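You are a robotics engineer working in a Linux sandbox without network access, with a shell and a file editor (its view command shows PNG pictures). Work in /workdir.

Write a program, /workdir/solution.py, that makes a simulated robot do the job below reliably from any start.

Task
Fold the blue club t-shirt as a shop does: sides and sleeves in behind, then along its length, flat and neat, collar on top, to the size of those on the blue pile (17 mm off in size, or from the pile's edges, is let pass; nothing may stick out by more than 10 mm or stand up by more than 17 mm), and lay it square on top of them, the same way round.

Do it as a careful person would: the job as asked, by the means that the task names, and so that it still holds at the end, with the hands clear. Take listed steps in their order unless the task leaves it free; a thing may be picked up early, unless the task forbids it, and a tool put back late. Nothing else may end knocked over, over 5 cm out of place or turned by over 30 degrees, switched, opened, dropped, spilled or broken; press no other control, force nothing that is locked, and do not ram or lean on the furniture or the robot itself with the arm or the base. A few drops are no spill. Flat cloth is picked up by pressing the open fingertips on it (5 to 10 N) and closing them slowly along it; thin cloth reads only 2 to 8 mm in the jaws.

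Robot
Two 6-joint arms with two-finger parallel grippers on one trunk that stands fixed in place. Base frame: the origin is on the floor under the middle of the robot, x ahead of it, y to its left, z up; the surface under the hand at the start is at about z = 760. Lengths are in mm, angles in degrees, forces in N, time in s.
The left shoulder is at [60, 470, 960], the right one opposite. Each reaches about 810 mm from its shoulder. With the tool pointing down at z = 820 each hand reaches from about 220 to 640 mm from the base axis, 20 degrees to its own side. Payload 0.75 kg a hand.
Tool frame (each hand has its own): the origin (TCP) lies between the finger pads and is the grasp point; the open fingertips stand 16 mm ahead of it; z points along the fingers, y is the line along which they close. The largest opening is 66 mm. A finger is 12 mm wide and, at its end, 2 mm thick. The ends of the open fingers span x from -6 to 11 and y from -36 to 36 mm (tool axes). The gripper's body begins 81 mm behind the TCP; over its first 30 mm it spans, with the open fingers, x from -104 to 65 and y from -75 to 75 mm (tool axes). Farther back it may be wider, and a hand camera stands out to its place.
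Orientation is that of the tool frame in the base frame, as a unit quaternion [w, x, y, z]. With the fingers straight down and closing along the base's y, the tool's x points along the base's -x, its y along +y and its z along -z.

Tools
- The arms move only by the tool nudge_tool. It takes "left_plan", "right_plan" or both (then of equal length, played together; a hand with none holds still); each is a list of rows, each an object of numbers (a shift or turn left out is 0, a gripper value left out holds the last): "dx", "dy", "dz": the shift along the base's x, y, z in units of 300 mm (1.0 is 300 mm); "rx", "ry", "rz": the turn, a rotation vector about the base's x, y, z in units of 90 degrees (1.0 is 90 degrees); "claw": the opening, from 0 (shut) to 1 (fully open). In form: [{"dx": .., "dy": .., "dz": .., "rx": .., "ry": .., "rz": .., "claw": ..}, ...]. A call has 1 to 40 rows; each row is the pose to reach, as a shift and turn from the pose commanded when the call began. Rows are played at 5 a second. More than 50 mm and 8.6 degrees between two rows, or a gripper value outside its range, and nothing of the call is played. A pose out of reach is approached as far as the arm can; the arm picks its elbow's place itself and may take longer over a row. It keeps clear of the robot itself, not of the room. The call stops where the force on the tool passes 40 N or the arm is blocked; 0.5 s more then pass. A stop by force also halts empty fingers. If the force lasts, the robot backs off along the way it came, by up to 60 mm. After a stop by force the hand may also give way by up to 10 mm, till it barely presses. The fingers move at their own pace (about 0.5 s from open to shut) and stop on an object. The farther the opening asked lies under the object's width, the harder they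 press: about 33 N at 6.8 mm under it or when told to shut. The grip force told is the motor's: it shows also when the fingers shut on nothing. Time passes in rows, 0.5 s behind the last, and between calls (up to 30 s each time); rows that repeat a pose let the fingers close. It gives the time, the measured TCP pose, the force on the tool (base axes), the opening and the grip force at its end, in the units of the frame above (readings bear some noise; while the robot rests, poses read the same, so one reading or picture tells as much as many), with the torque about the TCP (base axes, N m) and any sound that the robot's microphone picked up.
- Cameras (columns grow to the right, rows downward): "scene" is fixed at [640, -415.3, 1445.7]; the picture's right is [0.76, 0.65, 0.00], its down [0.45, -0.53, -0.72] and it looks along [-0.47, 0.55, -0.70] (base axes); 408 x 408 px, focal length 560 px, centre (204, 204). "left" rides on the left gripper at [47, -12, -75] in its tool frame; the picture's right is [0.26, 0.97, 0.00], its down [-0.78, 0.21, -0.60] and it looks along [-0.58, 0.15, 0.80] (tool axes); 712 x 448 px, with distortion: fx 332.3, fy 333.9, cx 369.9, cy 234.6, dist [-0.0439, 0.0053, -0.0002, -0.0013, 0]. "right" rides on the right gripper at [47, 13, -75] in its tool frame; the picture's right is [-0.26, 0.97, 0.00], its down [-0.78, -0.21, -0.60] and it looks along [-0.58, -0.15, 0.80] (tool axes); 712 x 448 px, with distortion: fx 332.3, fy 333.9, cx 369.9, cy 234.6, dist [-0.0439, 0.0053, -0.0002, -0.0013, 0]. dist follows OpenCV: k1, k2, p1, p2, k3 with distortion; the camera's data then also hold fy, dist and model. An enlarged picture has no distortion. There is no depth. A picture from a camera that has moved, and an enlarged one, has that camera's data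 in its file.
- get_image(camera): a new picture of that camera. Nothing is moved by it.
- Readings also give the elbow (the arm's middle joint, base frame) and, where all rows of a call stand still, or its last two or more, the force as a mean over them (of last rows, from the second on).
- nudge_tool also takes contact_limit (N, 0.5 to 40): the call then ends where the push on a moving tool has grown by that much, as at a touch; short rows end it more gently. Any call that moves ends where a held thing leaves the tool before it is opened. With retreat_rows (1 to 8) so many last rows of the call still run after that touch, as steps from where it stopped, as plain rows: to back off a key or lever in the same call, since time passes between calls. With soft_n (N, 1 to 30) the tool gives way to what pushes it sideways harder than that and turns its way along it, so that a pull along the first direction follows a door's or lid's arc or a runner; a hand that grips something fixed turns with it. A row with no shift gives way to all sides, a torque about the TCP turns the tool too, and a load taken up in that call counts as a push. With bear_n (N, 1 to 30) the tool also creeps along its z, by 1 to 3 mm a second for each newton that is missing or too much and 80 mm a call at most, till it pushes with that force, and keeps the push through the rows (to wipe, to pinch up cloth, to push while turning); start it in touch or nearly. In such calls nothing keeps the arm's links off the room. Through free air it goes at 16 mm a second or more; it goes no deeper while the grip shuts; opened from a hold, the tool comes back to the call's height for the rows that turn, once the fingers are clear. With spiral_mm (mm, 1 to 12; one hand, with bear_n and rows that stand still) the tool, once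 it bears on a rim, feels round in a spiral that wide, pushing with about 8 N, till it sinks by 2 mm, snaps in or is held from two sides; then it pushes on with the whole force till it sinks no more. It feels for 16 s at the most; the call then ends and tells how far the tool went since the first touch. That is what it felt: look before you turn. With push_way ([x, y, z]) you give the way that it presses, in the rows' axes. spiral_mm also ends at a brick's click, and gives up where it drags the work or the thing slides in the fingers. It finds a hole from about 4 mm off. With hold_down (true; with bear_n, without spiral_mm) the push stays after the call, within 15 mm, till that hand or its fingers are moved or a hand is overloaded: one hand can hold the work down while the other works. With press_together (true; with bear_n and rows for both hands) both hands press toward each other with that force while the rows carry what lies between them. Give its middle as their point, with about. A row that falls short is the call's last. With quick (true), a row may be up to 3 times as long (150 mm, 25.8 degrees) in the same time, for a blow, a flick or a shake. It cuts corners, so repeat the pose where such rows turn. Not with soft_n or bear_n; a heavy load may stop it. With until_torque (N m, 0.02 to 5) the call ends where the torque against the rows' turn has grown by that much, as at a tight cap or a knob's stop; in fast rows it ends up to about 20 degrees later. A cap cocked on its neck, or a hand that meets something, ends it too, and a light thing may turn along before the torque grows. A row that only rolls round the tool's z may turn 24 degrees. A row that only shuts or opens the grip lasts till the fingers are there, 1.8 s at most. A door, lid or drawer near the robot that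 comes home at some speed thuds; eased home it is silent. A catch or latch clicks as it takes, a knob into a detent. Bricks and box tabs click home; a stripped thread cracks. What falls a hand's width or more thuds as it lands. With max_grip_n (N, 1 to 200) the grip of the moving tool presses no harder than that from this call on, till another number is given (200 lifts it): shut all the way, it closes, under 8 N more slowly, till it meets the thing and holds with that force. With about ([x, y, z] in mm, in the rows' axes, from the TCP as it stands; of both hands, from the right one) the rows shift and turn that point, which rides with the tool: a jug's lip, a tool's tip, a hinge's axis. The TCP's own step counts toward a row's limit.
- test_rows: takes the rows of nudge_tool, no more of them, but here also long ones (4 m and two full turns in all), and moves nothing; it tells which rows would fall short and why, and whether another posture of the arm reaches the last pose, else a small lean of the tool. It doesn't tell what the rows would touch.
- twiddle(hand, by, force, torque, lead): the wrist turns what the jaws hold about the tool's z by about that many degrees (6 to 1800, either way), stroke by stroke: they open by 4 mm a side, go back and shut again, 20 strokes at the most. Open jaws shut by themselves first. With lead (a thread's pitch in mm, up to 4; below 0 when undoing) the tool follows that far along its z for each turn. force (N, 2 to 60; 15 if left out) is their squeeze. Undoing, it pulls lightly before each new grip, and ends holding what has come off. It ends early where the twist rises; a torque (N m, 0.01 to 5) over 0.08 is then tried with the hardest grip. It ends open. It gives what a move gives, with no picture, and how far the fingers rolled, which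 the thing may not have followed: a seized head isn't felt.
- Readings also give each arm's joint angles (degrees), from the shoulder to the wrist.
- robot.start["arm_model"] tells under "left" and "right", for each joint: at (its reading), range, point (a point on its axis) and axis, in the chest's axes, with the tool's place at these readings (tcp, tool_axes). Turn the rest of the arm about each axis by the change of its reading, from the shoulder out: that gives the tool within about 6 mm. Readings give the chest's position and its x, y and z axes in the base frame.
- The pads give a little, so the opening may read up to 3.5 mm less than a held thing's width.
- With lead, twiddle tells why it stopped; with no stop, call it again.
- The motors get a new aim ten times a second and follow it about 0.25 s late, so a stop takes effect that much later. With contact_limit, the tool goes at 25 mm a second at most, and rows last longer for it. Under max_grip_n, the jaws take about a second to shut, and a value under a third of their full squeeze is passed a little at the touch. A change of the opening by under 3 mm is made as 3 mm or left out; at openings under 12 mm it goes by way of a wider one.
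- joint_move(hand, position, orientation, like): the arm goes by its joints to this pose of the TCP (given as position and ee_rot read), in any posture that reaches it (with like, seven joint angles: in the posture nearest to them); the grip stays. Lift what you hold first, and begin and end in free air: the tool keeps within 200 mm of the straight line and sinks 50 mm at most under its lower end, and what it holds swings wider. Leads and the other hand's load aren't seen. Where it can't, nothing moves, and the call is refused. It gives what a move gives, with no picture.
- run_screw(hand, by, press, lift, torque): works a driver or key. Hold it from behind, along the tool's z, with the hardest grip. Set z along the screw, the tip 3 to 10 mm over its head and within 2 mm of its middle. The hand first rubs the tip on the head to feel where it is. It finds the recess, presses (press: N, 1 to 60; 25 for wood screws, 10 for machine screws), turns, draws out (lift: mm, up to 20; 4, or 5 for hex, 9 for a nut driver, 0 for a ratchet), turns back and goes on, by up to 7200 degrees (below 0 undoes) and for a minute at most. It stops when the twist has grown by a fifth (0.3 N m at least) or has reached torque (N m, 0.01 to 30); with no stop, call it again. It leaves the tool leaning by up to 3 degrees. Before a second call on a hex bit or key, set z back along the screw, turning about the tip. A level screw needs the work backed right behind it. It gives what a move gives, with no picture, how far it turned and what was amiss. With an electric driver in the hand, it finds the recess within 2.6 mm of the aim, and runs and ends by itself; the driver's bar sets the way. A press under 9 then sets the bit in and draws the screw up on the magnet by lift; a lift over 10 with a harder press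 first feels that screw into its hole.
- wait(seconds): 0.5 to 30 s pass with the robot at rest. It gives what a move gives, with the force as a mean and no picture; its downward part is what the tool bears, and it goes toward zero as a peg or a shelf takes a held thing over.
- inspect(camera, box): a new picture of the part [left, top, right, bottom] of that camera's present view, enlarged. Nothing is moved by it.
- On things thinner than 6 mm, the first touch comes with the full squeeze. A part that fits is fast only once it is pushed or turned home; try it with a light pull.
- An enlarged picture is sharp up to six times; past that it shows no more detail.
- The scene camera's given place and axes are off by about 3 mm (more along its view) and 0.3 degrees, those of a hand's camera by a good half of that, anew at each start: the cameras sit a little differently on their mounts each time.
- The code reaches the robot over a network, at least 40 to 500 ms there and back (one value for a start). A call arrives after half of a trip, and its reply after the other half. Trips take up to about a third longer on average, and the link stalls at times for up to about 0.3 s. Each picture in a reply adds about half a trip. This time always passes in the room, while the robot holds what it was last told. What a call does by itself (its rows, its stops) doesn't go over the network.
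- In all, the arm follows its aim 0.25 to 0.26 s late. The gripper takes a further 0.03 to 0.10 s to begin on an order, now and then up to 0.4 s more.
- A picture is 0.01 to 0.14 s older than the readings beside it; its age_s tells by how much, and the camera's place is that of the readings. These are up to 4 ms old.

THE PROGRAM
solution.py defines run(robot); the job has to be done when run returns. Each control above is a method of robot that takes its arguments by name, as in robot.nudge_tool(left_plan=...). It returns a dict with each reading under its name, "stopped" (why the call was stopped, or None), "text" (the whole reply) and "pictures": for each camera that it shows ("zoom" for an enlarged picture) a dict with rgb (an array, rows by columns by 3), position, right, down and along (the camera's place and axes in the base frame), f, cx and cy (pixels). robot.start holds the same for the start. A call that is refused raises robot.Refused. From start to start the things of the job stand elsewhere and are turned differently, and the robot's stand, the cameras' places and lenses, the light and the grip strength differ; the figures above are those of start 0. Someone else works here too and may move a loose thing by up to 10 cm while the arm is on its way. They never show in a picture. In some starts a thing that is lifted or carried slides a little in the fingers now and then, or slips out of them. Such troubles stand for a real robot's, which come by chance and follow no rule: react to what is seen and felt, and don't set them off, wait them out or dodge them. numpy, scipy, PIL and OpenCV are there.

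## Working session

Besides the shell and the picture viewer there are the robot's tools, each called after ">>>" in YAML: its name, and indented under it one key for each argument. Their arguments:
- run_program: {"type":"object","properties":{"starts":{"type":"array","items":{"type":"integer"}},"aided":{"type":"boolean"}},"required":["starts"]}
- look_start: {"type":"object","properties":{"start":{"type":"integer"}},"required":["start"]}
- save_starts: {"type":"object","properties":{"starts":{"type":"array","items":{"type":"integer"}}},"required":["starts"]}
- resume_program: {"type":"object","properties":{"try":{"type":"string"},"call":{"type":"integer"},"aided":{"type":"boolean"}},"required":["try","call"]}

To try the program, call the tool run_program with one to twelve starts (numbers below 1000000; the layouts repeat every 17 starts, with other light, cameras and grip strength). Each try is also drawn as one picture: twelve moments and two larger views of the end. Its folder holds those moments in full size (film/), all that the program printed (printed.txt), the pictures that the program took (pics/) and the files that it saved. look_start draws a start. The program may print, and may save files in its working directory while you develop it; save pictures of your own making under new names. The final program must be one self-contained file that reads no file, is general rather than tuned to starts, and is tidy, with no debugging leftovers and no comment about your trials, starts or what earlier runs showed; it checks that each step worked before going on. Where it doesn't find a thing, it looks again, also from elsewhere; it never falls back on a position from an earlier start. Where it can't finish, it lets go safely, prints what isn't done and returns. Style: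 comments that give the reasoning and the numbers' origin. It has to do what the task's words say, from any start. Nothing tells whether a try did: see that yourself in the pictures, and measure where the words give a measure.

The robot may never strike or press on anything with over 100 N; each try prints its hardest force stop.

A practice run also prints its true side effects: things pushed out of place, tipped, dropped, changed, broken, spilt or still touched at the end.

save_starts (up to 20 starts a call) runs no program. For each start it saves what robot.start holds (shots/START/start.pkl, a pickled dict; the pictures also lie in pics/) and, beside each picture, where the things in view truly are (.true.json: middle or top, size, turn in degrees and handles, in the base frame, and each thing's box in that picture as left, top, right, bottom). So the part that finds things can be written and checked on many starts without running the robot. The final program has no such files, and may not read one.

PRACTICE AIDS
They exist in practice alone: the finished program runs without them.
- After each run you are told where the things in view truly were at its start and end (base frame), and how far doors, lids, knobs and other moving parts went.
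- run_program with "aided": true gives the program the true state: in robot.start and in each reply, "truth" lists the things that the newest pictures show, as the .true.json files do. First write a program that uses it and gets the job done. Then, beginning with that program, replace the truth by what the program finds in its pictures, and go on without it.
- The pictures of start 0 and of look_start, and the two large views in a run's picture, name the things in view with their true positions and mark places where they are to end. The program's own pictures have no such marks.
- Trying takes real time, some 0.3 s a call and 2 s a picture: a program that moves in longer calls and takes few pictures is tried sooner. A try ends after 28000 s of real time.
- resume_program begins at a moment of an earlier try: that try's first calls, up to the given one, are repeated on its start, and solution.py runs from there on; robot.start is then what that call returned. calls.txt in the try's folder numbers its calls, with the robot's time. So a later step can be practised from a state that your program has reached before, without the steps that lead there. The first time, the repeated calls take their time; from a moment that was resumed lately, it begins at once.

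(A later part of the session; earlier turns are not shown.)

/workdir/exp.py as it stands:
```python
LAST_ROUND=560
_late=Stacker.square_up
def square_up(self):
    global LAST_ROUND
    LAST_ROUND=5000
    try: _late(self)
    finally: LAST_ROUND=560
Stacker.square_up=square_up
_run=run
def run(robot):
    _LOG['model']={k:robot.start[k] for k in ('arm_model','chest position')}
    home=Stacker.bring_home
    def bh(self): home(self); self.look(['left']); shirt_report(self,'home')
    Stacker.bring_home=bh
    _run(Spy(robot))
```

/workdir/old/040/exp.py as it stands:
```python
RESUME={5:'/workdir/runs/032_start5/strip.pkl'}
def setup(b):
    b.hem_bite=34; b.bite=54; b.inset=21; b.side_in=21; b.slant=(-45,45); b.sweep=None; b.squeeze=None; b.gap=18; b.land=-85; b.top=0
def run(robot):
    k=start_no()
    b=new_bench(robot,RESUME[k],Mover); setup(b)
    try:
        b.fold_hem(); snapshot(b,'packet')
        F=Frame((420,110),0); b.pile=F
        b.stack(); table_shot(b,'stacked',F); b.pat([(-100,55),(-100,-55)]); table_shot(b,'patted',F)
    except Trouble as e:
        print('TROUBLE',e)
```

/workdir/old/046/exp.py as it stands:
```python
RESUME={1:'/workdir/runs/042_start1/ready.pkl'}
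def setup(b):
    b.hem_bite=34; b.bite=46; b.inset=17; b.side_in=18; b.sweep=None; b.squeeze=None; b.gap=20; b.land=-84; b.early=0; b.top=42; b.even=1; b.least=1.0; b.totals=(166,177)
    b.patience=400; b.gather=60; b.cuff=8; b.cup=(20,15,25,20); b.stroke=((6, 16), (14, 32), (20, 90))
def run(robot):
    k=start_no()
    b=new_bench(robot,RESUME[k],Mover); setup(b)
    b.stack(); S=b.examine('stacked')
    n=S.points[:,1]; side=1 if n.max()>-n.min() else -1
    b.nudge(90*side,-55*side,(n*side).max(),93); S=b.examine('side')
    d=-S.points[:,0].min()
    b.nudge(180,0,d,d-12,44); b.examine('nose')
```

View /workdir/v/m.png

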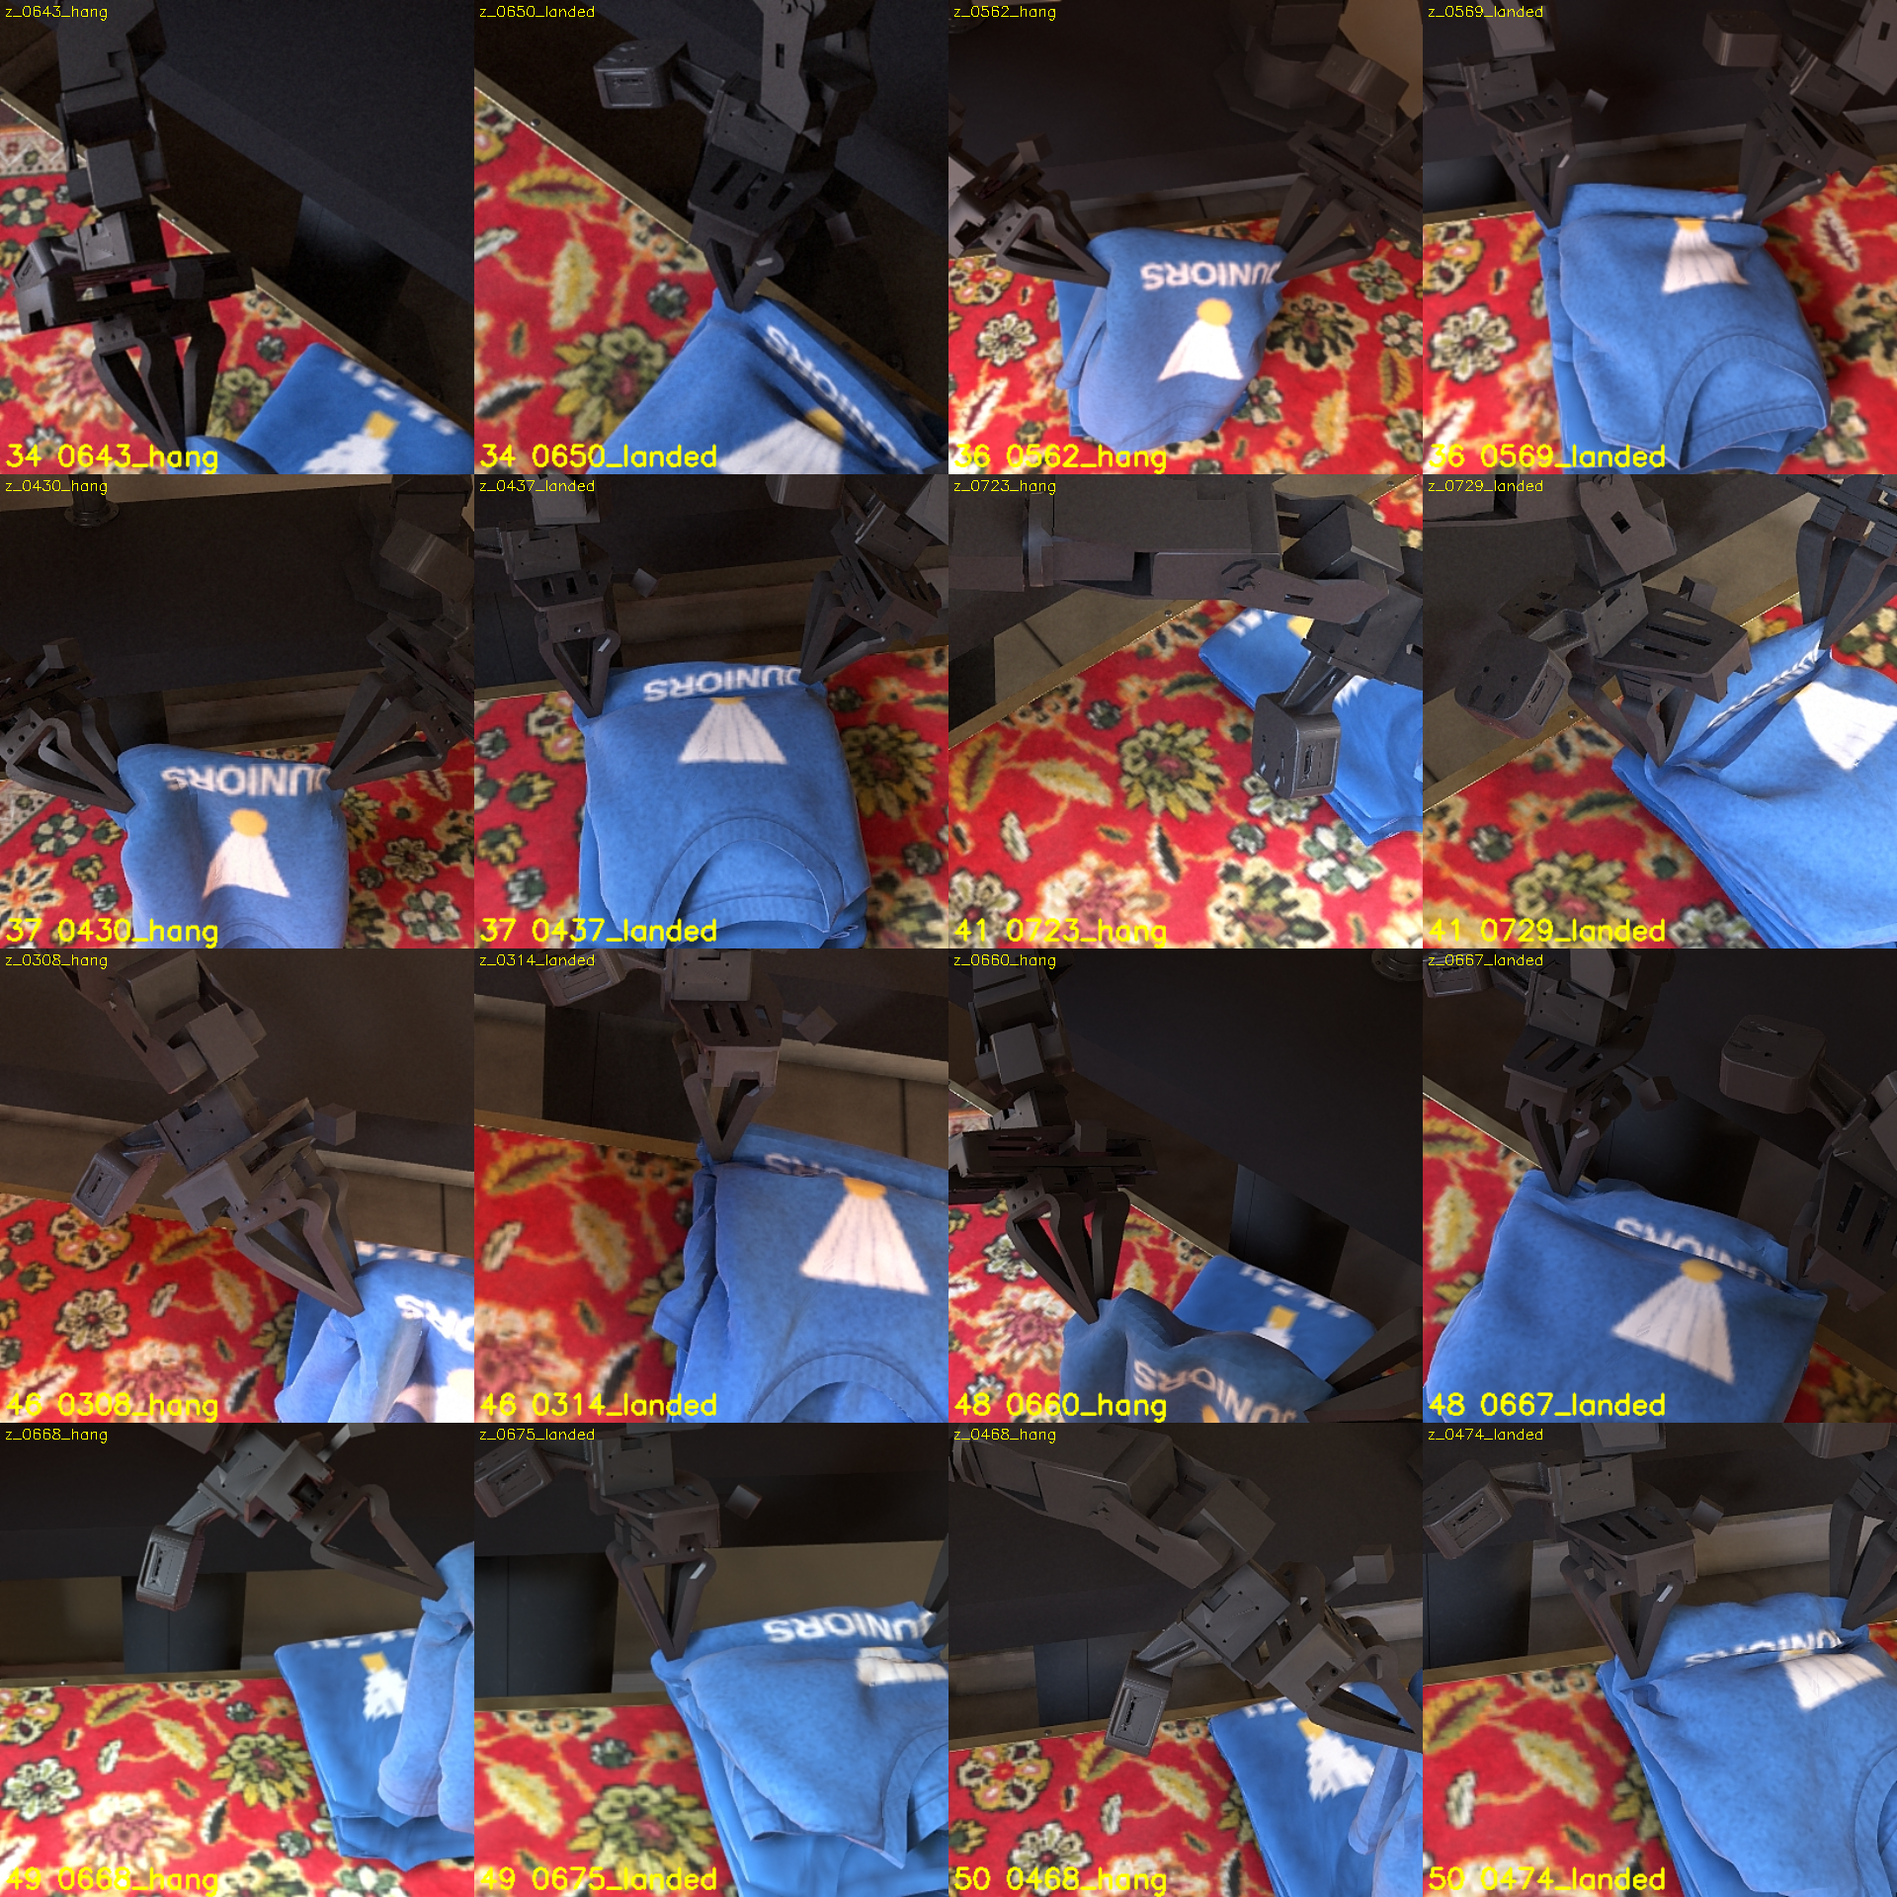

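```bash
cd /workdir; cat src/e_cloth.py
```

```text
# ---------------------------------------------------------------- handling cloth

# Hand poses (x, y, height, facing, lean) whose pictures together show the whole work place,
# and those that show the pile's side of the table.
OVER_SHIRT = {"left": (325, 195, 420, -60, 0), "right": (350, -445, 435, 105, -12)}
OVER_PILE = {"left": (290, 400, 420, -15, -4), "right": (374, -300, 400, 10, -8)}
LEAST_AREA = 18000.0   # mm2; even folded, the shirt covers more than twice that


def outlook(places, ahead=0.0):
    return {hand: Pose(at((x + ahead, y), height), tool_axes(facing, lean), JAWS)
            for hand, (x, y, height, facing, lean) in places.items()}


def both(opening):
    return dict.fromkeys(HANDS, opening)


class Bench:
    """The table with the pile on it, and the plain moves of work with cloth."""

    def __init__(self, robot):
        self.rig = Rig(robot)
        self.edge = self.pile = self.sight = None
        self.loaded = False   # whether the shirt has been let go on the pile

    def look_round(self):
        """Map the table, and find its edge, the pile and the shirt."""
        rig, pictures = self.rig, self.rig.robot.start["pictures"]
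        views = [View(pictures["scene"], "scene")] + [rig.view(hand, pictures[hand]) for hand in HANDS]
        for places in (OVER_PILE, OVER_SHIRT):
            rig.go(outlook(places))
            views += [rig.look(hand) for hand in HANDS]
        rig.map = TableMap(views)
        for hand, view in zip(HANDS, views[-2:]):
            rig.arms[hand].note(view)
        self.edge = table_edge(views)
        self.set_pile(find_pile(views[-4:]))
        if self.pile is None:
            self.see_pile()
        self.survey()

    def set_pile(self, frame):
        self.pile = frame
        for arm in self.rig.arms.values():
            arm.pile = frame

    def look(self, hands):
        """Pictures from these hands; what they show of the cover for the first time extends the map."""
        views = [self.rig.look(hand) for hand in hands]
        for view in views:
            if view.located:
                self.rig.map.add(view, only_new=True)
        return views

    def see_pile(self):
        """Find the pile afresh from above: where it was last seen, or before the left arm; then to either side."""
        last, left = self.pile, self.rig.arms["left"]
        middle = np.array([self.edge + 230, 300.0]) if last is None else last.origin
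        for aside in (0, 110, -110):
            views = []
            for turn in (40, -40):
                self.rig.go({"left": left.gaze(at(middle + (0, aside), PILE_TOP), turn, -15, 420)})
                views += self.look(["left"])
            dump_views('pile%d' % _LOG['calls'], views, pile=last and (last.origin, last.angle))  #D
            frame = find_loaded_pile(views, last) if self.loaded else find_pile(views)
            print('DBG pile', frame and pose_of(frame), pile_truth())  #D
            if frame is not None and (last is None or abs(wrap(frame.angle - last.angle)) < 45):
                return self.set_pile(frame)
        raise Trouble("the pile is not in view")

    def survey(self, height=6.0):
        """Look from above at the shirt, whose widest part is so high; if little of it shows, from elsewhere too."""
        views = []
        for poses in (outlook(OVER_SHIRT, 0.9 * max(0.0, self.edge - 240)), outlook(OVER_PILE)):
            self.rig.go(poses)
            views += self.look(HANDS)
            self.sight = Sight(views, self.pile, height)
            if self.sight.area > LEAST_AREA:
                break

    def stances(self, grips, spin=0.0, most=MOST_TURN, height=0.0):
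        """Poses for pinches (for each hand a spot, and the way that the ridge is to run) after which the
        wrists can still turn by `spin`; None if they are out of reach."""
        if any(spot is None for spot, _ in grips.values()):
            return None
        turns = (-MOST_TURN - min(spin, 0), most - max(spin, 0))
        return self.rig.stances({hand: (at(spot, height), ridge, turns) for hand, (spot, ridge) in grips.items()})

    def take(self, choose, openings, least=0.3, height=1.5):
        """Pinch the cloth at the poses that `choose` picks from the sight; a miss is followed by a fresh look."""
        for miss in range(3):
            poses = choose()
            if poses is None:
                raise Trouble("the cloth is out of reach")
            if self.pinch(poses, openings, height - 2 * miss):
                if all(least < self.rig.arms[hand].opening < 22 for hand in poses):
                    return
                self.let_go(openings)
            self.survey(self.sight.height)
        raise Trouble("the fingers got no hold of the cloth")

    def pinch(self, poses, openings, height):
        """Shut the fingers on the table at these poses, unless a look from close by shows the shirt moved."""
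        rig = self.rig
        rig.go({**outlook(OVER_PILE), **{hand: pose.shifted(UP * 75, JAWS) for hand, pose in poses.items()}})
        if not all([self.sight.agrees(rig.look(hand), self.pile, pose.tip) for hand, pose in poses.items()]):
            print('DBG moved')  #D
            return False
        rig.go({hand: pose.shifted(UP * (height + 26), openings[hand]) for hand, pose in poses.items()})
        for above in (20.0, 0.0):
            rig.settle({hand: pose.tip + UP * (height + above) for hand, pose in poses.items()}, tries=1)
        rig.grip(dict.fromkeys(poses, 0.0))
        print('DBG pinch', {h: (rig.pose(h).tip - p.tip, rig.arms[h].opening, round(p.facing()), round(np.degrees(np.arccos(min(1, -p.axes[2, 2]))))) for h, p in poses.items()})  #D
        return True

    def check_hold(self, hands):
        for hand in hands:
            if self.rig.arms[hand].opening < 0.2:   # empty jaws read 0, two layers of cloth about 2
                raise Trouble("the cloth has slipped from the %s hand" % hand)

    def let_go(self, openings):
        self.rig.grip(openings)
        self.rig.go({hand: self.rig.pose(hand).shifted(UP * 90) for hand in openings})

    def park(self):
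        """Take the hands up and clear of the work."""
        try:
            self.rig.go(outlook(OVER_PILE))
        except Trouble:
            for hand, pose in outlook(OVER_PILE).items():
                self.rig.swing(hand, pose)

    def put_down(self):
        """After a mishap: let go. If the shirt hangs, one hand first lowers it onto the free part of the table."""
        rig = self.rig
        hanging = [hand for hand in HANDS if 0.2 <= rig.arms[hand].opening < 22 and rig.pose(hand).tip[2] > TABLE_Z + 100]
        carrier = hanging[-1] if hanging else None
        with suppress(Trouble):
            self.let_go({hand: 40.0 for hand in HANDS if hand != carrier})
            if carrier:
                rig.go({**outlook(OVER_PILE), carrier: rig.pose(carrier)})
                spot = (self.edge + 150, -100.0 if carrier == "left" else -220.0)
                rig.go(*({carrier: rig.arms[carrier].upright(at(spot, height))} for height in (380, 35)))
        if carrier:
            with suppress(Trouble):
                self.let_go({carrier: 40.0})

    def lay_line(self, leftward=False):
        """Hang the shirt from the right hand and lay it in a line across the table: its farthest corner comes to lie free."""
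        rig, ends = self.rig, np.array([(self.edge + 150, 15.0), (self.edge + 170, -505.0)])
        start, end = ends[::-1] if leftward else ends
        lifted = rig.pose("right").shifted(UP * 100)
        rig.go({"right": lifted}, {"right": Pose(at(start, 540), tool_axes(5))}, stay=3)
        self.check_hold(["right"])
        rig.go(*({"right": Pose(tip, tool_axes(5))} for tip in (at(start, 510), at(end + unit(start - end) * 60, 30), at(end, 18))))
        self.let_go({"right": 30.0})
        self.survey()


class Hold:
    """The shirt in both hands. Moves are given in a frame that goes with the shirt, and the wrists turn with it.

    A place is (frame, d, n, height); each of the last three is one number, or one for each hand.
    """

    def __init__(self, bench, frame):
        self.bench, self.rig, self.angle = bench, bench.rig, frame.angle
        poses = [self.rig.pose(hand) for hand in HANDS]
        self.d, self.n = frame.local([pose.tip for pose in poses]).T
        self.axes = poses[0].axes, tool_axes(poses[1].facing())   # the right hand leans only as its reach demands
        straights = [bearing(pose.tip - self.rig.arms[hand].shoulder) for hand, pose in zip(HANDS, poses)]
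        self.facings = [straight + wrap(pose.facing() - straight) for straight, pose in zip(straights, poses)]

    def grips(self, frame, *place):
        """For each hand: the hand's name, its arm, where its fingertips are, and its turn."""
        for hand, facing, d, n, height in zip(HANDS, self.facings, *(np.broadcast_to(value, 2) for value in place)):
            arm, tip = self.rig.arms[hand], at(frame((d, n)), height)
            turn = facing + wrap(frame.angle - self.angle) - bearing(tip - arm.shoulder)
            yield hand, arm, tip, np.clip(turn, -MOST_TURN, MOST_TURN)

    def poses(self, *place):
        return {hand: arm.upright(tip, None, turn) for hand, arm, tip, turn in self.grips(*place)}

    def cupped(self, frame, d, n, height, share=0.0, tilt=0.0):
        """Poses in which the hands lean as they did at the pinch, and by `tilt` backward; by `share` of it
        they cup what hangs from them."""
        slack, yaw, roll = np.array([20, 15, 25]) * share
        poses = {}
        grips = self.grips(frame, d, n + (slack / 2, -slack / 2), height)
        for (hand, arm, tip, _), facing, axes, side in zip(grips, self.facings, self.axes, (1, -1)):
            turned = wrap(frame.angle - self.angle) + side * yaw
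            pose = Pose(tip, tipped(tipped(rot(UP * np.radians(turned)) @ axes, frame.angle + 90 * side, roll), frame.angle + 180, tilt))
            # The right wrist comes near its end over the pile; there it lags behind the shirt's turn.
            lag = max(0.0, bearing(tip - arm.shoulder) - MOST_TURN - 6 - (facing + turned + wrap(pose.facing() - facing - turned)))
            poses[hand] = Pose(tip, pose.axes @ rot(UP * -np.radians(lag)))
        return poses

    def move(self, *places, **options):
        self.rig.go(*(self.poses(*place) for place in places), linked=True, **options)
        self.bench.check_hold(HANDS)

    def lower(self, *places, step=18.0):
        """The same, slowly, and ending just at the last place with the fingertips level if they can be."""
        last = self.rig.stances({hand: (tip, bearing(tip - arm.shoulder) + turn, np.clip((turn - 30, turn + 30), -MOST_TURN, MOST_TURN))
                                 for hand, arm, tip, turn in self.grips(*places[-1])}) or self.poses(*places[-1])
        self.rig.go(*(self.poses(*place) for place in places[:-1]), last, linked=True, step=step)
        self.rig.settle({hand: pose.tip for hand, pose in last.items()}, 2.5, 1)
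        print('DBG lowered', {h: (self.rig.pose(h).tip - p.tip, self.rig.arms[h].opening, round(p.facing()), round(np.degrees(np.arccos(min(1, -p.axes[2, 2]))))) for h, p in last.items()})  #D
        self.bench.check_hold(HANDS)
```

```bash
cd /workdir && for f in old/025/exp.py old/030/exp.py old/031/exp.py old/032/exp.py old/exp_036.py old/exp_037.py old/exp_038.py old/exp042.py; do echo "== $f"; grep -n '"""\|^ *#\|^def \|^    def ' $f | cut -c1-220; done; ls runs | cut -d_ -f1 | uniq -c | awk '{printf "%s:%s ", $2, $1}'
```

```text
== old/025/exp.py
1:def flip_test(b,opening,dg):
3:    # packet frame: origin at the fold end
17:def run(robot):
== old/030/exp.py
2:def run(robot):
== old/031/exp.py
3:def run(robot):
== old/032/exp.py
3:def run(robot):
== old/exp_036.py
2:def shots(b,name):
5:def table_shot(b,name,F):
16:def hem(self,collar_y=-140,out=30):
18:    def choose():
40:def flip(self,target,top):
42:    def choose():
62:def run(robot):
== old/exp_037.py
2:def shots(b,name):
5:def table_shot(b,name,F):
16:def hem(self,collar_y=-140,out=30):
18:    def choose():
40:def lay_b(b,target,top):
42:    def choose():
62:def run(robot):
== old/exp_038.py
2:def shots(b,name):
5:def table_shot(b,name,F):
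16:def hem(self,collar_y=-140,out=30):
18:    def choose():
40:def lay_h(b,target,top):
42:    def choose():
60:def run(robot):
== old/exp042.py
3:def setup(b):
6:def run(robot):
002:1 003:1 004:2 005:2 006:6 007:4 008:1 009:1 010:1 011:1 012:1 013:1 014:1 015:3 016:1 017:3 018:1 019:1 020:12 021:7 022:2 023:12 024:12 025:12 026:6 027:4 028:1 029:12 030:12 031:12 032:12 033:1 034:1 035:1 036:1 037:1 038:1 039:1 040:1 041:1 042:12 043:1 044:1 045:1 046:1 047:1 048:12 049:1 050:12 
```

```bash
cd /workdir && for r in 047 048 050; do for d in runs/${r}_start*; do echo -n "$d: "; grep -h -E "_(turn|strip|packet|ready|onpile) truth" $d/log.txt | sed -E 's/^([0-9]+_[a-z]+) truth.* top ([0-9.]+) open.*/\1:\2/' | awk -F: '{printf "%s:%d ", substr($1,6), $2-760}'; echo; done; done; grep -h "DBG flip hold\|DBG landed" runs/047*/log.txt runs/050*/log.txt | cut -c1-250; grep -h "_exam corners" runs/047*/log.txt runs/048*/log.txt | cut -c1-250 | uniq -f1
```

```text
runs/047_start1: ready:46 onpile:77 onpile:78 onpile:78 onpile:78 
runs/048_start17: turn:27 strip:32 packet:41 ready:41 onpile:84 onpile:84 
runs/048_start19: turn:25 strip:46 packet:49 ready:49 onpile:83 onpile:83 
runs/048_start20: turn:34 turn:28 turn:43 turn:39 
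runs/048_start21: turn:28 turn:35 turn:33 turn:33 strip:38 packet:48 ready:48 onpile:89 onpile:89 
runs/048_start22: turn:31 turn:32 turn:24 strip:36 packet:53 ready:53 onpile:84 onpile:84 
runs/048_start23: turn:35 strip:35 packet:53 ready:53 onpile:82 
runs/048_start24: turn:40 
runs/048_start26: turn:28 turn:23 turn:31 strip:36 packet:43 ready:43 onpile:90 onpile:90 
runs/048_start29: turn:40 strip:43 
runs/048_start30: turn:34 turn:34 strip:35 packet:44 ready:44 onpile:91 onpile:91 
runs/048_start32: turn:20 turn:36 strip:36 packet:46 ready:46 
runs/048_start33: turn:24 turn:31 turn:51 turn:35 turn:38 turn:26 turn:25 
runs/050_start34: turn:22 turn:31 strip:43 packet:38 ready:38 onpile:85 onpile:85 
runs/050_start36: turn:36 turn:32 turn:35 strip:42 packet:49 ready:49 onpile:93 onpile:93 
runs/050_start37: turn:30 turn:25 turn:38 strip:40 packet:45 ready:45 onpile:90 onpile:90 
runs/050_start39: turn:39 strip:46 packet:47 ready:47 ready:47 
runs/050_start41: turn:28 strip:38 packet:45 turn:28 turn:38 strip:38 packet:46 ready:46 onpile:83 onpile:87 onpile:87 
runs/050_start42: 
runs/050_start44: turn:38 turn:27 turn:31 strip:38 packet:53 
runs/050_start46: turn:37 strip:39 packet:46 ready:46 onpile:88 onpile:88 
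runs/050_start47: turn:27 turn:40 
runs/050_start48: turn:34 turn:38 turn:24 turn:42 turn:40 strip:40 packet:49 ready:49 onpile:85 onpile:85 onpile:85 
runs/050_start49: turn:42 turn:40 turn:29 turn:26 turn:39 strip:42 packet:53 ready:53 onpile:93 onpile:93 
runs/050_start50: turn:33 turn:25 turn:40 strip:40 packet:50 ready:50 onpile:95 onpile:95 
DBG flip hold [16.3 20.6] [-76.7  79.9] length 223.96153846153845
DBG landed {'left': (array([-88.1,  79.1]), np.float64(14.863713356529956), array([-0. , -0.5, -0.9]), -92), 'right': (array([-85.7, -80.5]), np.float64(13.74963744339334), array([ 0.2,  0.1, -1. ]), -93)}
DBG flip hold [25.  15.8] [-67.8  74.3] length 216.0
DBG landed {'left': (array([-74. ,  66.3]), np.float64(15.818606080321388), array([ 0.2, -0.6, -0.7]), -89), 'right': (array([-85.4, -70.4]), np.float64(15.871488845124304), array([ 0.4,  0.1, -0.9]), -80)}
DBG flip hold [33.9 11.8] [-70.7  72. ] length 212.80769230769232
DBG landed {'left': (array([-67.8,  70.1]), np.float64(15.018239397088223), array([ 0.2, -0.6, -0.8]), -91), 'right': (array([-88.4, -73.3]), np.float64(12.988466621796533), array([ 0.4,  0.1, -0.9]), -78)}
DBG flip hold [22.1 24.1] [-70.7  79.1] length 226.03846153846155
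DBG landed {'left': (array([-85.7,  71. ]), np.float64(14.684610552136519), array([ 0.2, -0.6, -0.8]), -95), 'right': (array([-79.4, -81.7]), np.float64(11.217180019370403), array([ 0.4,  0. , -0.9]), -83)}
DBG flip hold [21.3 22.1] [-69.6  76.7] length 212.34615384615384
DBG landed {'left': (array([-78.7,  69.2]), np.float64(13.107489575149089), array([ 0.2, -0.5, -0.8]), -90), 'right': (array([-78.1, -78.3]), np.float64(12.98547683588663), array([ 0.4,  0.1, -0.9]), -78)}
DBG flip hold [23.9 12.3] [-74.8  78.5] length 216.26923076923077
DBG landed {'left': (array([-75. ,  73.2]), np.float64(14.660861661685999), array([ 0.1, -0.7, -0.7]), -93), 'right': (array([-89.7, -76.9]), np.float64(10.372113997291876), array([ 0.4,  0.1, -0.9]), -80)}
DBG flip hold [19.7 22.7] [-72.2  73.9] length 228.96153846153845
DBG landed {'left': (array([-88.7,  70.9]), np.float64(15.823219268161893), array([ 0.2, -0.3, -1. ]), -82), 'right': (array([-79.1, -78.1]), np.float64(14.465614999213471), array([ 0.4,  0.1, -0.9]), -80)}
DBG flip hold [28.2 11.9] [-73.6  87.8] length 218.65384615384616
DBG landed {'left': (array([-72. ,  71.3]), np.float64(16.30775184815343), array([ 0.2, -0.7, -0.7]), -86), 'right': (array([-89.9, -86.9]), np.float64(12.85068752456084), array([ 0.4,  0.1, -0.9]), -84)}
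DBG flip hold [24.3 21.1] [-68.5  75.6] length 211.6153846153846
DBG landed {'left': (array([-74. ,  64.6]), np.float64(18.037142652786315), array([ 0.1, -0.4, -0.9]), -86), 'right': (array([-78. , -75.8]), np.float64(12.545651812491428), array([ 0.4,  0.1, -0.9]), -83)}
0360_exam corners [[-111.0, -89.0], [88.0, -97.0], [88.0, 81.0], [-110.0, 84.0]] own [[49.0, 31.0], [80.0, -78.0], [8.0, 8.0], [32.0, -33.0]] neck [ 95.4 -10.7] top 35.0
0395_exam corners [[-110.0, -90.0], [89.0, -97.0], [89.0, 81.0], [-110.0, 82.0]] own [[49.0, 31.0], [80.0, -78.0], [8.0, 7.0], [33.0, -33.0]] neck [ 95.4 -10.7] top 36.0
0428_exam corners [[-108.0, -91.0], [92.0, -92.0], [89.0, 82.0], [-110.0, 82.0]] own [[49.0, 31.0], [82.0, -75.0], [8.0, 8.0], [34.0, -33.0]] neck [95.4 -8.7] top 36.0
0462_exam corners [[-111.0, 81.0], [-107.0, -92.0], [92.0, -93.0], [89.0, 82.0]] own [[50.0, 31.0], [82.0, -75.0], [8.0, 8.0], [34.0, -33.0]] neck [96.4 -9.6] top 36.0
0371_exam corners [[-84.0, 85.0], [-102.0, -86.0], [115.0, -78.0], [98.0, 97.0]] own [[47.0, -3.0], [36.0, -49.0], [45.0, 20.0], [50.0, -13.0]] neck [115.  18.] top 42.0
0444_exam corners [[-109.0, 80.0], [-114.0, -77.0], [123.0, -57.0], [99.0, 75.0]] own [[50.0, 39.0], [34.0, -53.0], [16.0, 40.0], [31.0, -23.0]] neck [106.9  -4.5] top 41.0
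0588_exam corners [[-95.0, 87.0], [-107.0, -77.0], [125.0, -47.0], [100.0, 85.0]] own [[46.0, 13.0], [29.0, -37.0], [1.0, 11.0], [57.0, 17.0]] neck [107.2  -3.3] top 47.0
0576_exam corners [[-102.0, 75.0], [-100.0, -57.0], [106.0, -109.0], [102.0, 100.0]] own [[58.0, 33.0], [47.0, -40.0], [81.0, 12.0], [59.0, -35.0]] neck [118.7  11.1] top 42.0
0342_exam corners [[-99.0, 80.0], [-101.0, -83.0], [121.0, -64.0], [98.0, 81.0]] own [[49.0, 28.0], [58.0, -78.0], [9.0, 34.0], [32.0, -35.0]] neck [108.2 -10.1] top 40.0
0670_exam corners [[-116.0, -91.0], [119.0, -76.0], [114.0, 68.0], [-104.0, 86.0]] own [[16.0, 18.0], [7.0, -88.0], [9.0, -6.0], [67.0, 8.0]] neck [121.5  -2.5] top 48.0
0580_exam corners [[-79.0, -94.0], [106.0, -80.0], [101.0, 91.0], [-111.0, 58.0]] own [[52.0, 19.0], [53.0, -53.0], [20.0, 37.0], [71.0, 22.0]] neck [112.4  -1.6] top 49.0
```

```bash
cd /workdir && cat src/d_sight.py
```

```text
# ---------------------------------------------------------------- what lies on the table

BLUE = 0.15   # the shirts' blueness is over 0.3 even in shade; that of the cover and the print is under 0.05

# Shapes are in mm: (toward the collar, to the left of that). The pile's were measured on its top shirt.
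PILE_TOP = 42.0
PILE_LENGTH, PILE_WIDTH = 222.0, 180.0
SIDES = (0, 90, 180, 270)   # the ways to the collar, the left, the fold and the right


def mirrored(half):
    """A whole outline from its left half."""
    half = np.array(half, float)
    return np.vstack([half, half[::-1] * (1, -1)])


PILE_OUTLINE = mirrored([(-110, 70), (-102, 83), (-75, 87), (80, 90), (90, 84), (99, 61), (108, 50), (98, 20)])
PILE_PRINT = mirrored([(-80, 12), (-55, 12), (2, 36)])


def cells_in(polygon):
    mask = np.zeros(GRID_SHAPE, np.uint8)
    cv2.fillPoly(mask, [np.int32(np.round(to_cells(polygon) * 8))], 1, shift=3)
    return mask > 0


def sample(image, xy):
    """Values of a top view at table points."""
    cells = to_cells(xy)
    return ndimage.map_coordinates(image.astype(np.float32), [cells[..., 1], cells[..., 0]], order=1, mode="nearest")


def depth_in(mask):
    """Distance from the mask's rim in mm, positive inside."""
    inside, outside = (np.minimum(cv2.distanceTransform(m.astype(np.uint8), cv2.DIST_L2, 5), 999) for m in (mask, ~mask))
    return np.where(mask, inside - 0.5, 0.5 - outside) * CELL


def largest_part(mask):
    count, labels, stats, _ = cv2.connectedComponentsWithStats(mask.astype(np.uint8))
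    return labels == 1 + np.argmax(stats[1:, cv2.CC_STAT_AREA]) if count > 1 else mask


def along_rim(polygon, spacing=6.0):
    """Evenly spaced points on a polygon."""
    pieces = zip(polygon, np.roll(polygon, -1, 0))
    return np.vstack([np.linspace(a, b, max(1, int(norm(b - a) / spacing)), endpoint=False) for a, b in pieces])


class Frame:
    """A place on the table with a heading in degrees."""

    def __init__(self, origin, angle):
        self.origin, self.angle = np.array(origin, float), float(angle)
        self.axes = np.array([heading(angle), across(heading(angle))])

    def __call__(self, points):
        return self.origin + np.asarray(points, float) @ self.axes

    def local(self, xy):
        return (np.asarray(xy, float)[..., :2] - self.origin) @ self.axes.T


def search_shape(evidence, polygons, rim):
    """The frame in which a shape (an outline, then its holes) covers most of the evidence (-1 to 1) and
    least of it lies just outside the points of its `rim`; with the share that agrees."""
    coarse = 4
    small = cv2.resize(evidence.astype(np.float32), None, fx=1 / coarse, fy=1 / coarse, interpolation=cv2.INTER_AREA)
    size, middle = CELL * coarse, (polygons[0].min(0) + polygons[0].max(0)) / 2
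    half = int(np.linalg.norm(polygons[0] - middle, axis=1).max() / size) + 6
    best = (-np.inf, None)
    for angle in range(0, 360, 4):
        turned = Frame((half, half), angle)
        body, band = np.zeros((2, 2 * half + 1, 2 * half + 1), np.uint8)
        cv2.fillPoly(body, [np.int32(np.round(turned((p - middle) / size)[:, ::-1] * 8)) for p in polygons], 1, shift=3)
        band[tuple(np.int32(np.round(turned((rim - middle) / size))).T)] = 1
        weights = np.float32(np.where(grow(band, 3), 2.0 * body - 1, 0.3 * body))
        scores = cv2.filter2D(small, -1, weights / np.abs(weights).sum(), borderType=cv2.BORDER_CONSTANT)
        _, score, _, cell = cv2.minMaxLoc(scores)
        if score > best[0]:
            place = Frame(from_cells((np.array(cell) + 0.5) * coarse - 0.5), angle)
            best = (score, Frame(place(-middle), angle))
    return best


def snap(frame, points, mask, seen, scale=3.0):
    """Move a frame till its points lie on the mask's rim; points far from the rim count little."""
    depth, known = depth_in(mask), shrink(seen, 3)

    def moved(x):
        return Frame(frame.origin + x[:2] * 10, frame.angle + x[2] * 3)

    points = points[sample(known, frame(points)) > 0.5]
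    if len(points) < 10:
        return frame
    return moved(least_squares(lambda x: sample(depth, moved(x)(points)), np.zeros(3), loss="cauchy",
                               f_scale=scale, diff_step=None, x_scale=1.0, jac="3-point").x)


def follow(frame, outline, views, height, shifts, turns=(0,)):
    """The frame moved by one of these shifts and turns to where the views show the outline, and the misfit in mm."""
    blue, seen = blue_in(views, height)
    depth, known = depth_in(ndimage.binary_fill_holes(shrink(grow(blue, 3), 3))), shrink(seen, 3)
    found = []
    for turn in turns:
        points = Frame((0, 0), frame.angle + turn)(outline) + frame(shifts)[:, None]
        off = np.where(sample(known, points) > 0.5, np.minimum(np.abs(sample(depth, points)), 8), 4).mean(1)
        off += 0.005 * np.linalg.norm(shifts, axis=1)
        found.append((off.min(), Frame(frame(shifts[np.argmin(off)]), frame.angle + turn)))
    return min(found, key=lambda fit: fit[0])[::-1]


def table_edge(views):
    """The x at which the red cover begins; the table's edge runs along y."""
    colours, seen = top_view(views)
    colours = colours.astype(np.float32) + 5
    red = (colours[..., 0] > 2 * colours[..., 1]) & (colours[..., 0] > 1.6 * colours[..., 2])
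    middle = np.abs(GRID_XY[0, :, 1] - 150) < 350
    share = red[:, middle].sum(1) / np.maximum(seen[:, middle].sum(1), 50)
    covered = np.flatnonzero(ndimage.minimum_filter1d(share, 15, origin=-7) > 0.04)
    if not len(covered):
        raise Trouble("the table's edge is not in view")
    return float(GRID_XY[covered[0], 0, 0])


def blue_in(views, height):
    """Where the views show blue at this height, and where they show anything."""
    colours, seen = top_view(views, height)
    return (blueness(cv2.GaussianBlur(colours, (0, 0), 0.8)) > BLUE) & seen, seen


def find_pile(views):
    """The frame of the pile's top shirt, by its outline and its print; None if it is not in view."""
    blue, seen = blue_in(views, PILE_TOP - 5)
    score, frame = search_shape(2.0 * blue - seen, [PILE_OUTLINE, PILE_PRINT], np.vstack([along_rim(PILE_OUTLINE), along_rim(PILE_PRINT)]))
    print('DBG pile score', round(score, 2))  #D
    if score < 0.6:   # the pile scores 0.62 to 0.85, other blue shapes less
        return None
    solid = ndimage.binary_fill_holes(shrink(grow(blue, 5), 5))
    return snap(frame, along_rim(PILE_OUTLINE), solid, seen)


def find_loaded_pile(views, last):
    """The frame of the pile with the shirt on it, near its last one; None if it is not there."""
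    outline = along_rim(mirrored([(-112, 80), (-104, 92), (85, 94), (106, 60)]), 8)
    frame, misfit = follow(last, outline, views, PILE_TOP + 8, np.mgrid[-114:115:3, -114:115:3].reshape(2, -1).T, range(-21, 22, 3))
    print('DBG loaded misfit', round(misfit, 1))  #D
    return frame if misfit < 5.2 else None


class Sight:
    """The loose shirt from above: its outline, and its print."""

    def __init__(self, views, pile, height=6.0):
        self.views, self.height = views, height
        votes = np.zeros(GRID_SHAPE, np.float32)
        self.seen = np.zeros(GRID_SHAPE, bool)
        for view in views:
            colours, seen, coarse = view.from_above(height)
            if pile is not None:
                seen &= ~self.behind(pile, view, height)
            tint = blueness(cv2.GaussianBlur(colours, (0, 0), 0.8))
            # A raised fold hides the cover from one side only, so red that is seen outweighs blue.
            # Grey may be cover, but also print, deep shade or an arm.
            light = colours.max(2)
            blue = tint > BLUE * np.clip(light / 70, 0.35, 1)   # in deep shade all colours fade
            vote = np.where(blue, 1.0, np.where(tint < -0.25, -4.0, -0.9 * (light > 60)))
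            votes += seen * vote / np.maximum(coarse, 0.7) ** 3
            self.seen |= seen
        self.blue = grow(shrink(votes > 0, 1), 1)
        # The print is white: gaps of its size within the blue are cloth too.
        self.cloth = ndimage.binary_fill_holes(largest_part(shrink(grow(self.blue, 4), 4)))
        self.area = self.cloth.sum() * CELL ** 2
        self.points = GRID_XY[self.cloth].astype(float)
        self.depth = depth_in(self.cloth)

    @staticmethod
    def behind(pile, view, height):
        """The cells that the pile hides from a camera; its lower shirt may stand out by 15 mm."""
        corners = pile(mirrored([(-PILE_LENGTH / 2 - 12, PILE_WIDTH / 2 + 15), (PILE_LENGTH / 2 + 15, PILE_WIDTH / 2 + 15)]))
        above = view.place[2] - TABLE_Z
        shadow = view.place[:2] + (corners - view.place[:2]) * (above - height) / (above - PILE_TOP)
        return cells_in(cv2.convexHull(np.float32(np.vstack([corners, shadow])))[:, 0])

    def inner(self, depth):
        if self.depth.max() < 15:
            raise Trouble("the shirt is not in view")
        return self.points[sample(self.depth, self.points) > depth]

    def tip(self, way, inset=15.0):
        """The spot just inside the cloth's farthest end in this direction, and the way that end points."""
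        inner = self.inner(4)
        end = inner[np.argmax(inner @ way)]
        near = self.points[np.linalg.norm(self.points - end, axis=1) < 40]
        out = unit(end - near.mean(0))
        return end - out * (inset - 5), out

    def corner(self, near, out, radius):
        """The cloth's corner that points toward `out`, within `radius` of `near`; None if there is none."""
        inner = self.inner(3)
        inner = inner[np.linalg.norm(inner - near, axis=1) < radius + 8]
        corner = inner[np.argmax(inner @ out)] + out * 4 if len(inner) else None
        return corner if len(inner) and norm(corner - near) < radius else None

    def ends(self):
        """The two tips that lie farthest apart, the left one first."""
        hull = cv2.convexHull(np.float32(self.inner(0)))[:, 0].astype(float)
        gaps = hull[:, None] - hull
        way = unit(gaps[np.unravel_index(np.argmax(np.linalg.norm(gaps, axis=2)), gaps.shape[:2])])
        way = way * np.sign(way[1] or 1)
        return self.tip(way), self.tip(-way)

    def reach(self, point, way, most=70.0):
        """How far the cloth goes on from a point in this direction; negative if it ends before the point."""
        steps = np.arange(-most, most, 0.5)
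        inside = sample(self.depth, point + np.outer(steps, way)) > 0
        return float(steps[np.flatnonzero(inside)[-1]]) if inside.any() else -most

    def agrees(self, view, pile, spot):
        """Whether a closer picture still shows the cloth round this spot where it was."""
        close = Sight([view], pile)
        zone = close.seen & self.seen & (np.linalg.norm(GRID_XY - spot[:2].astype(np.float32), axis=2) < 90)
        wrong = zone & ((close.blue & (self.depth < -14)) | (~close.blue & shrink(self.blue, 8)))
        return wrong.sum() < 0.12 * zone.sum() + 30


# The shirt as it lies flat, from the middle of its hem; measured on pictures of it.
SHIRT = mirrored([(0, 157), (242, 159), (236, 200), (315, 248), (372, 165), (408, 72), (424, 53), (412, 35)])
SHIRT_PRINT = mirrored([(200, 55), (228, 55), (322, 45)])
SHIRT_LENGTH, SHIRT_SIDE = 424.0, 157.0
SLEEVE_TIP = SHIRT[3]


def cut(polygon, point, away):
    """What is left of a polygon when all beyond `point`, in the direction `away`, is taken off."""
    beyond = (polygon - point) @ np.asarray(away, float)
    kept = []
    for a, b, over_a, over_b in zip(polygon, np.roll(polygon, -1, 0), beyond, np.roll(beyond, -1)):
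        if over_a <= 0:
            kept.append(a)
        if over_a * over_b < 0:
            kept.append(a + (b - a) * over_a / (over_a - over_b))
    return np.array(kept)


def between(left, right):
    """The shirt between two lines along it."""
    return cut(cut(SHIRT, (0, left), (0, 1)), (0, right), (0, -1))


class Lie:
    """Where a flat part of the shirt lies. Only its true edges are fitted, unless it is `whole`."""

    def __init__(self, sight, part, whole=False):
        rim = along_rim(part)
        rim = rim[[whole or cv2.pointPolygonTest(np.float32(SHIRT), tuple(point), True) < 1.5 for point in rim]]
        _, frame = search_shape(2.0 * sight.cloth - sight.seen, [part], rim)
        self.frame = frame = snap(frame, rim, sight.cloth, sight.seen)
        self.misfit = float(np.minimum(np.abs(sample(sight.depth, frame(rim))), 15).mean())
        # Only the front bears a print.
        self.front = (cells_in(frame(SHIRT_PRINT)) & sight.cloth & ~sight.blue).sum() * CELL ** 2 > 200


def flat_side(sight):
    """The lie of a sleeve with its shoulder and the collar, and its side (1 or -1); None if none lies flat."""
    part = np.vstack([SHIRT[1:11], [(380, -60), (330, 10), (260, 110)]])
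    lie, side = min(((Lie(sight, part * (1, side)), side) for side in (1, -1)), key=lambda known: known[0].misfit)
    print('DBG side', round(lie.misfit, 1), side, lie.front, round(lie.frame.angle))  #D
    return (lie, side) if lie.misfit < 3.8 else None   # mm; true fits are off by 1 to 3.5, false ones by 4 and more


class Stacked:
    """The shirt on the pile, in the pile's frame: what is left of the room above the pile when each view has
    cut away all that isn't blue in it. The first view is from straight above."""

    STEP = 2.0
    HEIGHTS = np.arange(PILE_TOP + 10, PILE_TOP + 71, STEP)

    def __init__(self, views, pile):
        grid = np.dstack(np.mgrid[-180:181:self.STEP, -160:161:self.STEP])
        points = np.float32([np.dstack([pile(grid), np.full(grid.shape[:2], TABLE_Z + height)]) for height in self.HEIGHTS])
        solid = np.ones(points.shape[:3], bool)
        for view in views:
            colours = cv2.GaussianBlur(view.rgb, (0, 0), 0.7)
            body = largest_part(grow(shrink(blueness(colours) > BLUE * np.clip(colours.max(2) / 70, 0.35, 1), 1), 1))
            free = np.uint8(view.clear & ~ndimage.binary_fill_holes(shrink(grow(body, 5), 5)))
            if view is not views[0] and body.any():   # from the side, the print may lie on the skyline
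                cv2.fillConvexPoly(free, cv2.convexHull(cv2.findNonZero(np.uint8(body))), 0)
            pixels = np.ascontiguousarray(view.project(points).reshape(-1, grid.shape[1], 2), np.float32)
            solid &= cv2.remap(free, pixels, None, cv2.INTER_NEAREST).reshape(solid.shape) == 0
        foot = largest_part(grow(shrink(solid[0], 2), 2))
        core = grow(shrink(foot, 9), 9)   # without what is narrower than 36 mm
        if core.sum() * self.STEP ** 2 < 0.6 * PILE_LENGTH * PILE_WIDTH:
            raise Trouble("the shirt does not cover the pile")
        self.points = grid[foot]
        # How far it reaches toward the collar, the left, the fold and the right; and how much of that is a mere tag.
        self.reach = np.array([(self.points @ heading(way)).max() for way in SIDES])
        self.tags = self.reach - [(grid[core] @ heading(way)).max() for way in SIDES]
        self.height = float(np.sort(solid.cumprod(0).sum(0)[foot])[-20] - 1) * self.STEP + 10
        colours, _ = top_view(views[:1], PILE_TOP + 30)
        red, green, blue = (sample(colours[..., i], pile(self.points)) + 8 for i in range(3))
        inner = shrink(foot, 8)[foot]
        cork = inner & (red > 1.6 * blue) & (green > 0.6 * red)
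        self.cork = np.median(self.points[cork], 0) if cork.sum() * self.STEP ** 2 > 150 else None
        feathers = self.points[inner & (red > 0.7 * blue) & ~cork]
        if self.cork is not None:
            feathers = feathers[(np.linalg.norm(feathers - self.cork, axis=1) < 100) & (feathers[:, 0] > self.cork[0])]
        # The way that the printed shuttlecock points is the way to the collar.
        self.askew = bearing(feathers.mean(0) - self.cork) if self.cork is not None and len(feathers) * self.STEP ** 2 > 1200 else None

    def farthest(self, way):
        """Where along this side the shirt reaches out most."""
        out = self.points @ heading(way)
        return float((self.points[out > out.max() - 5] @ across(heading(way))).mean())
```

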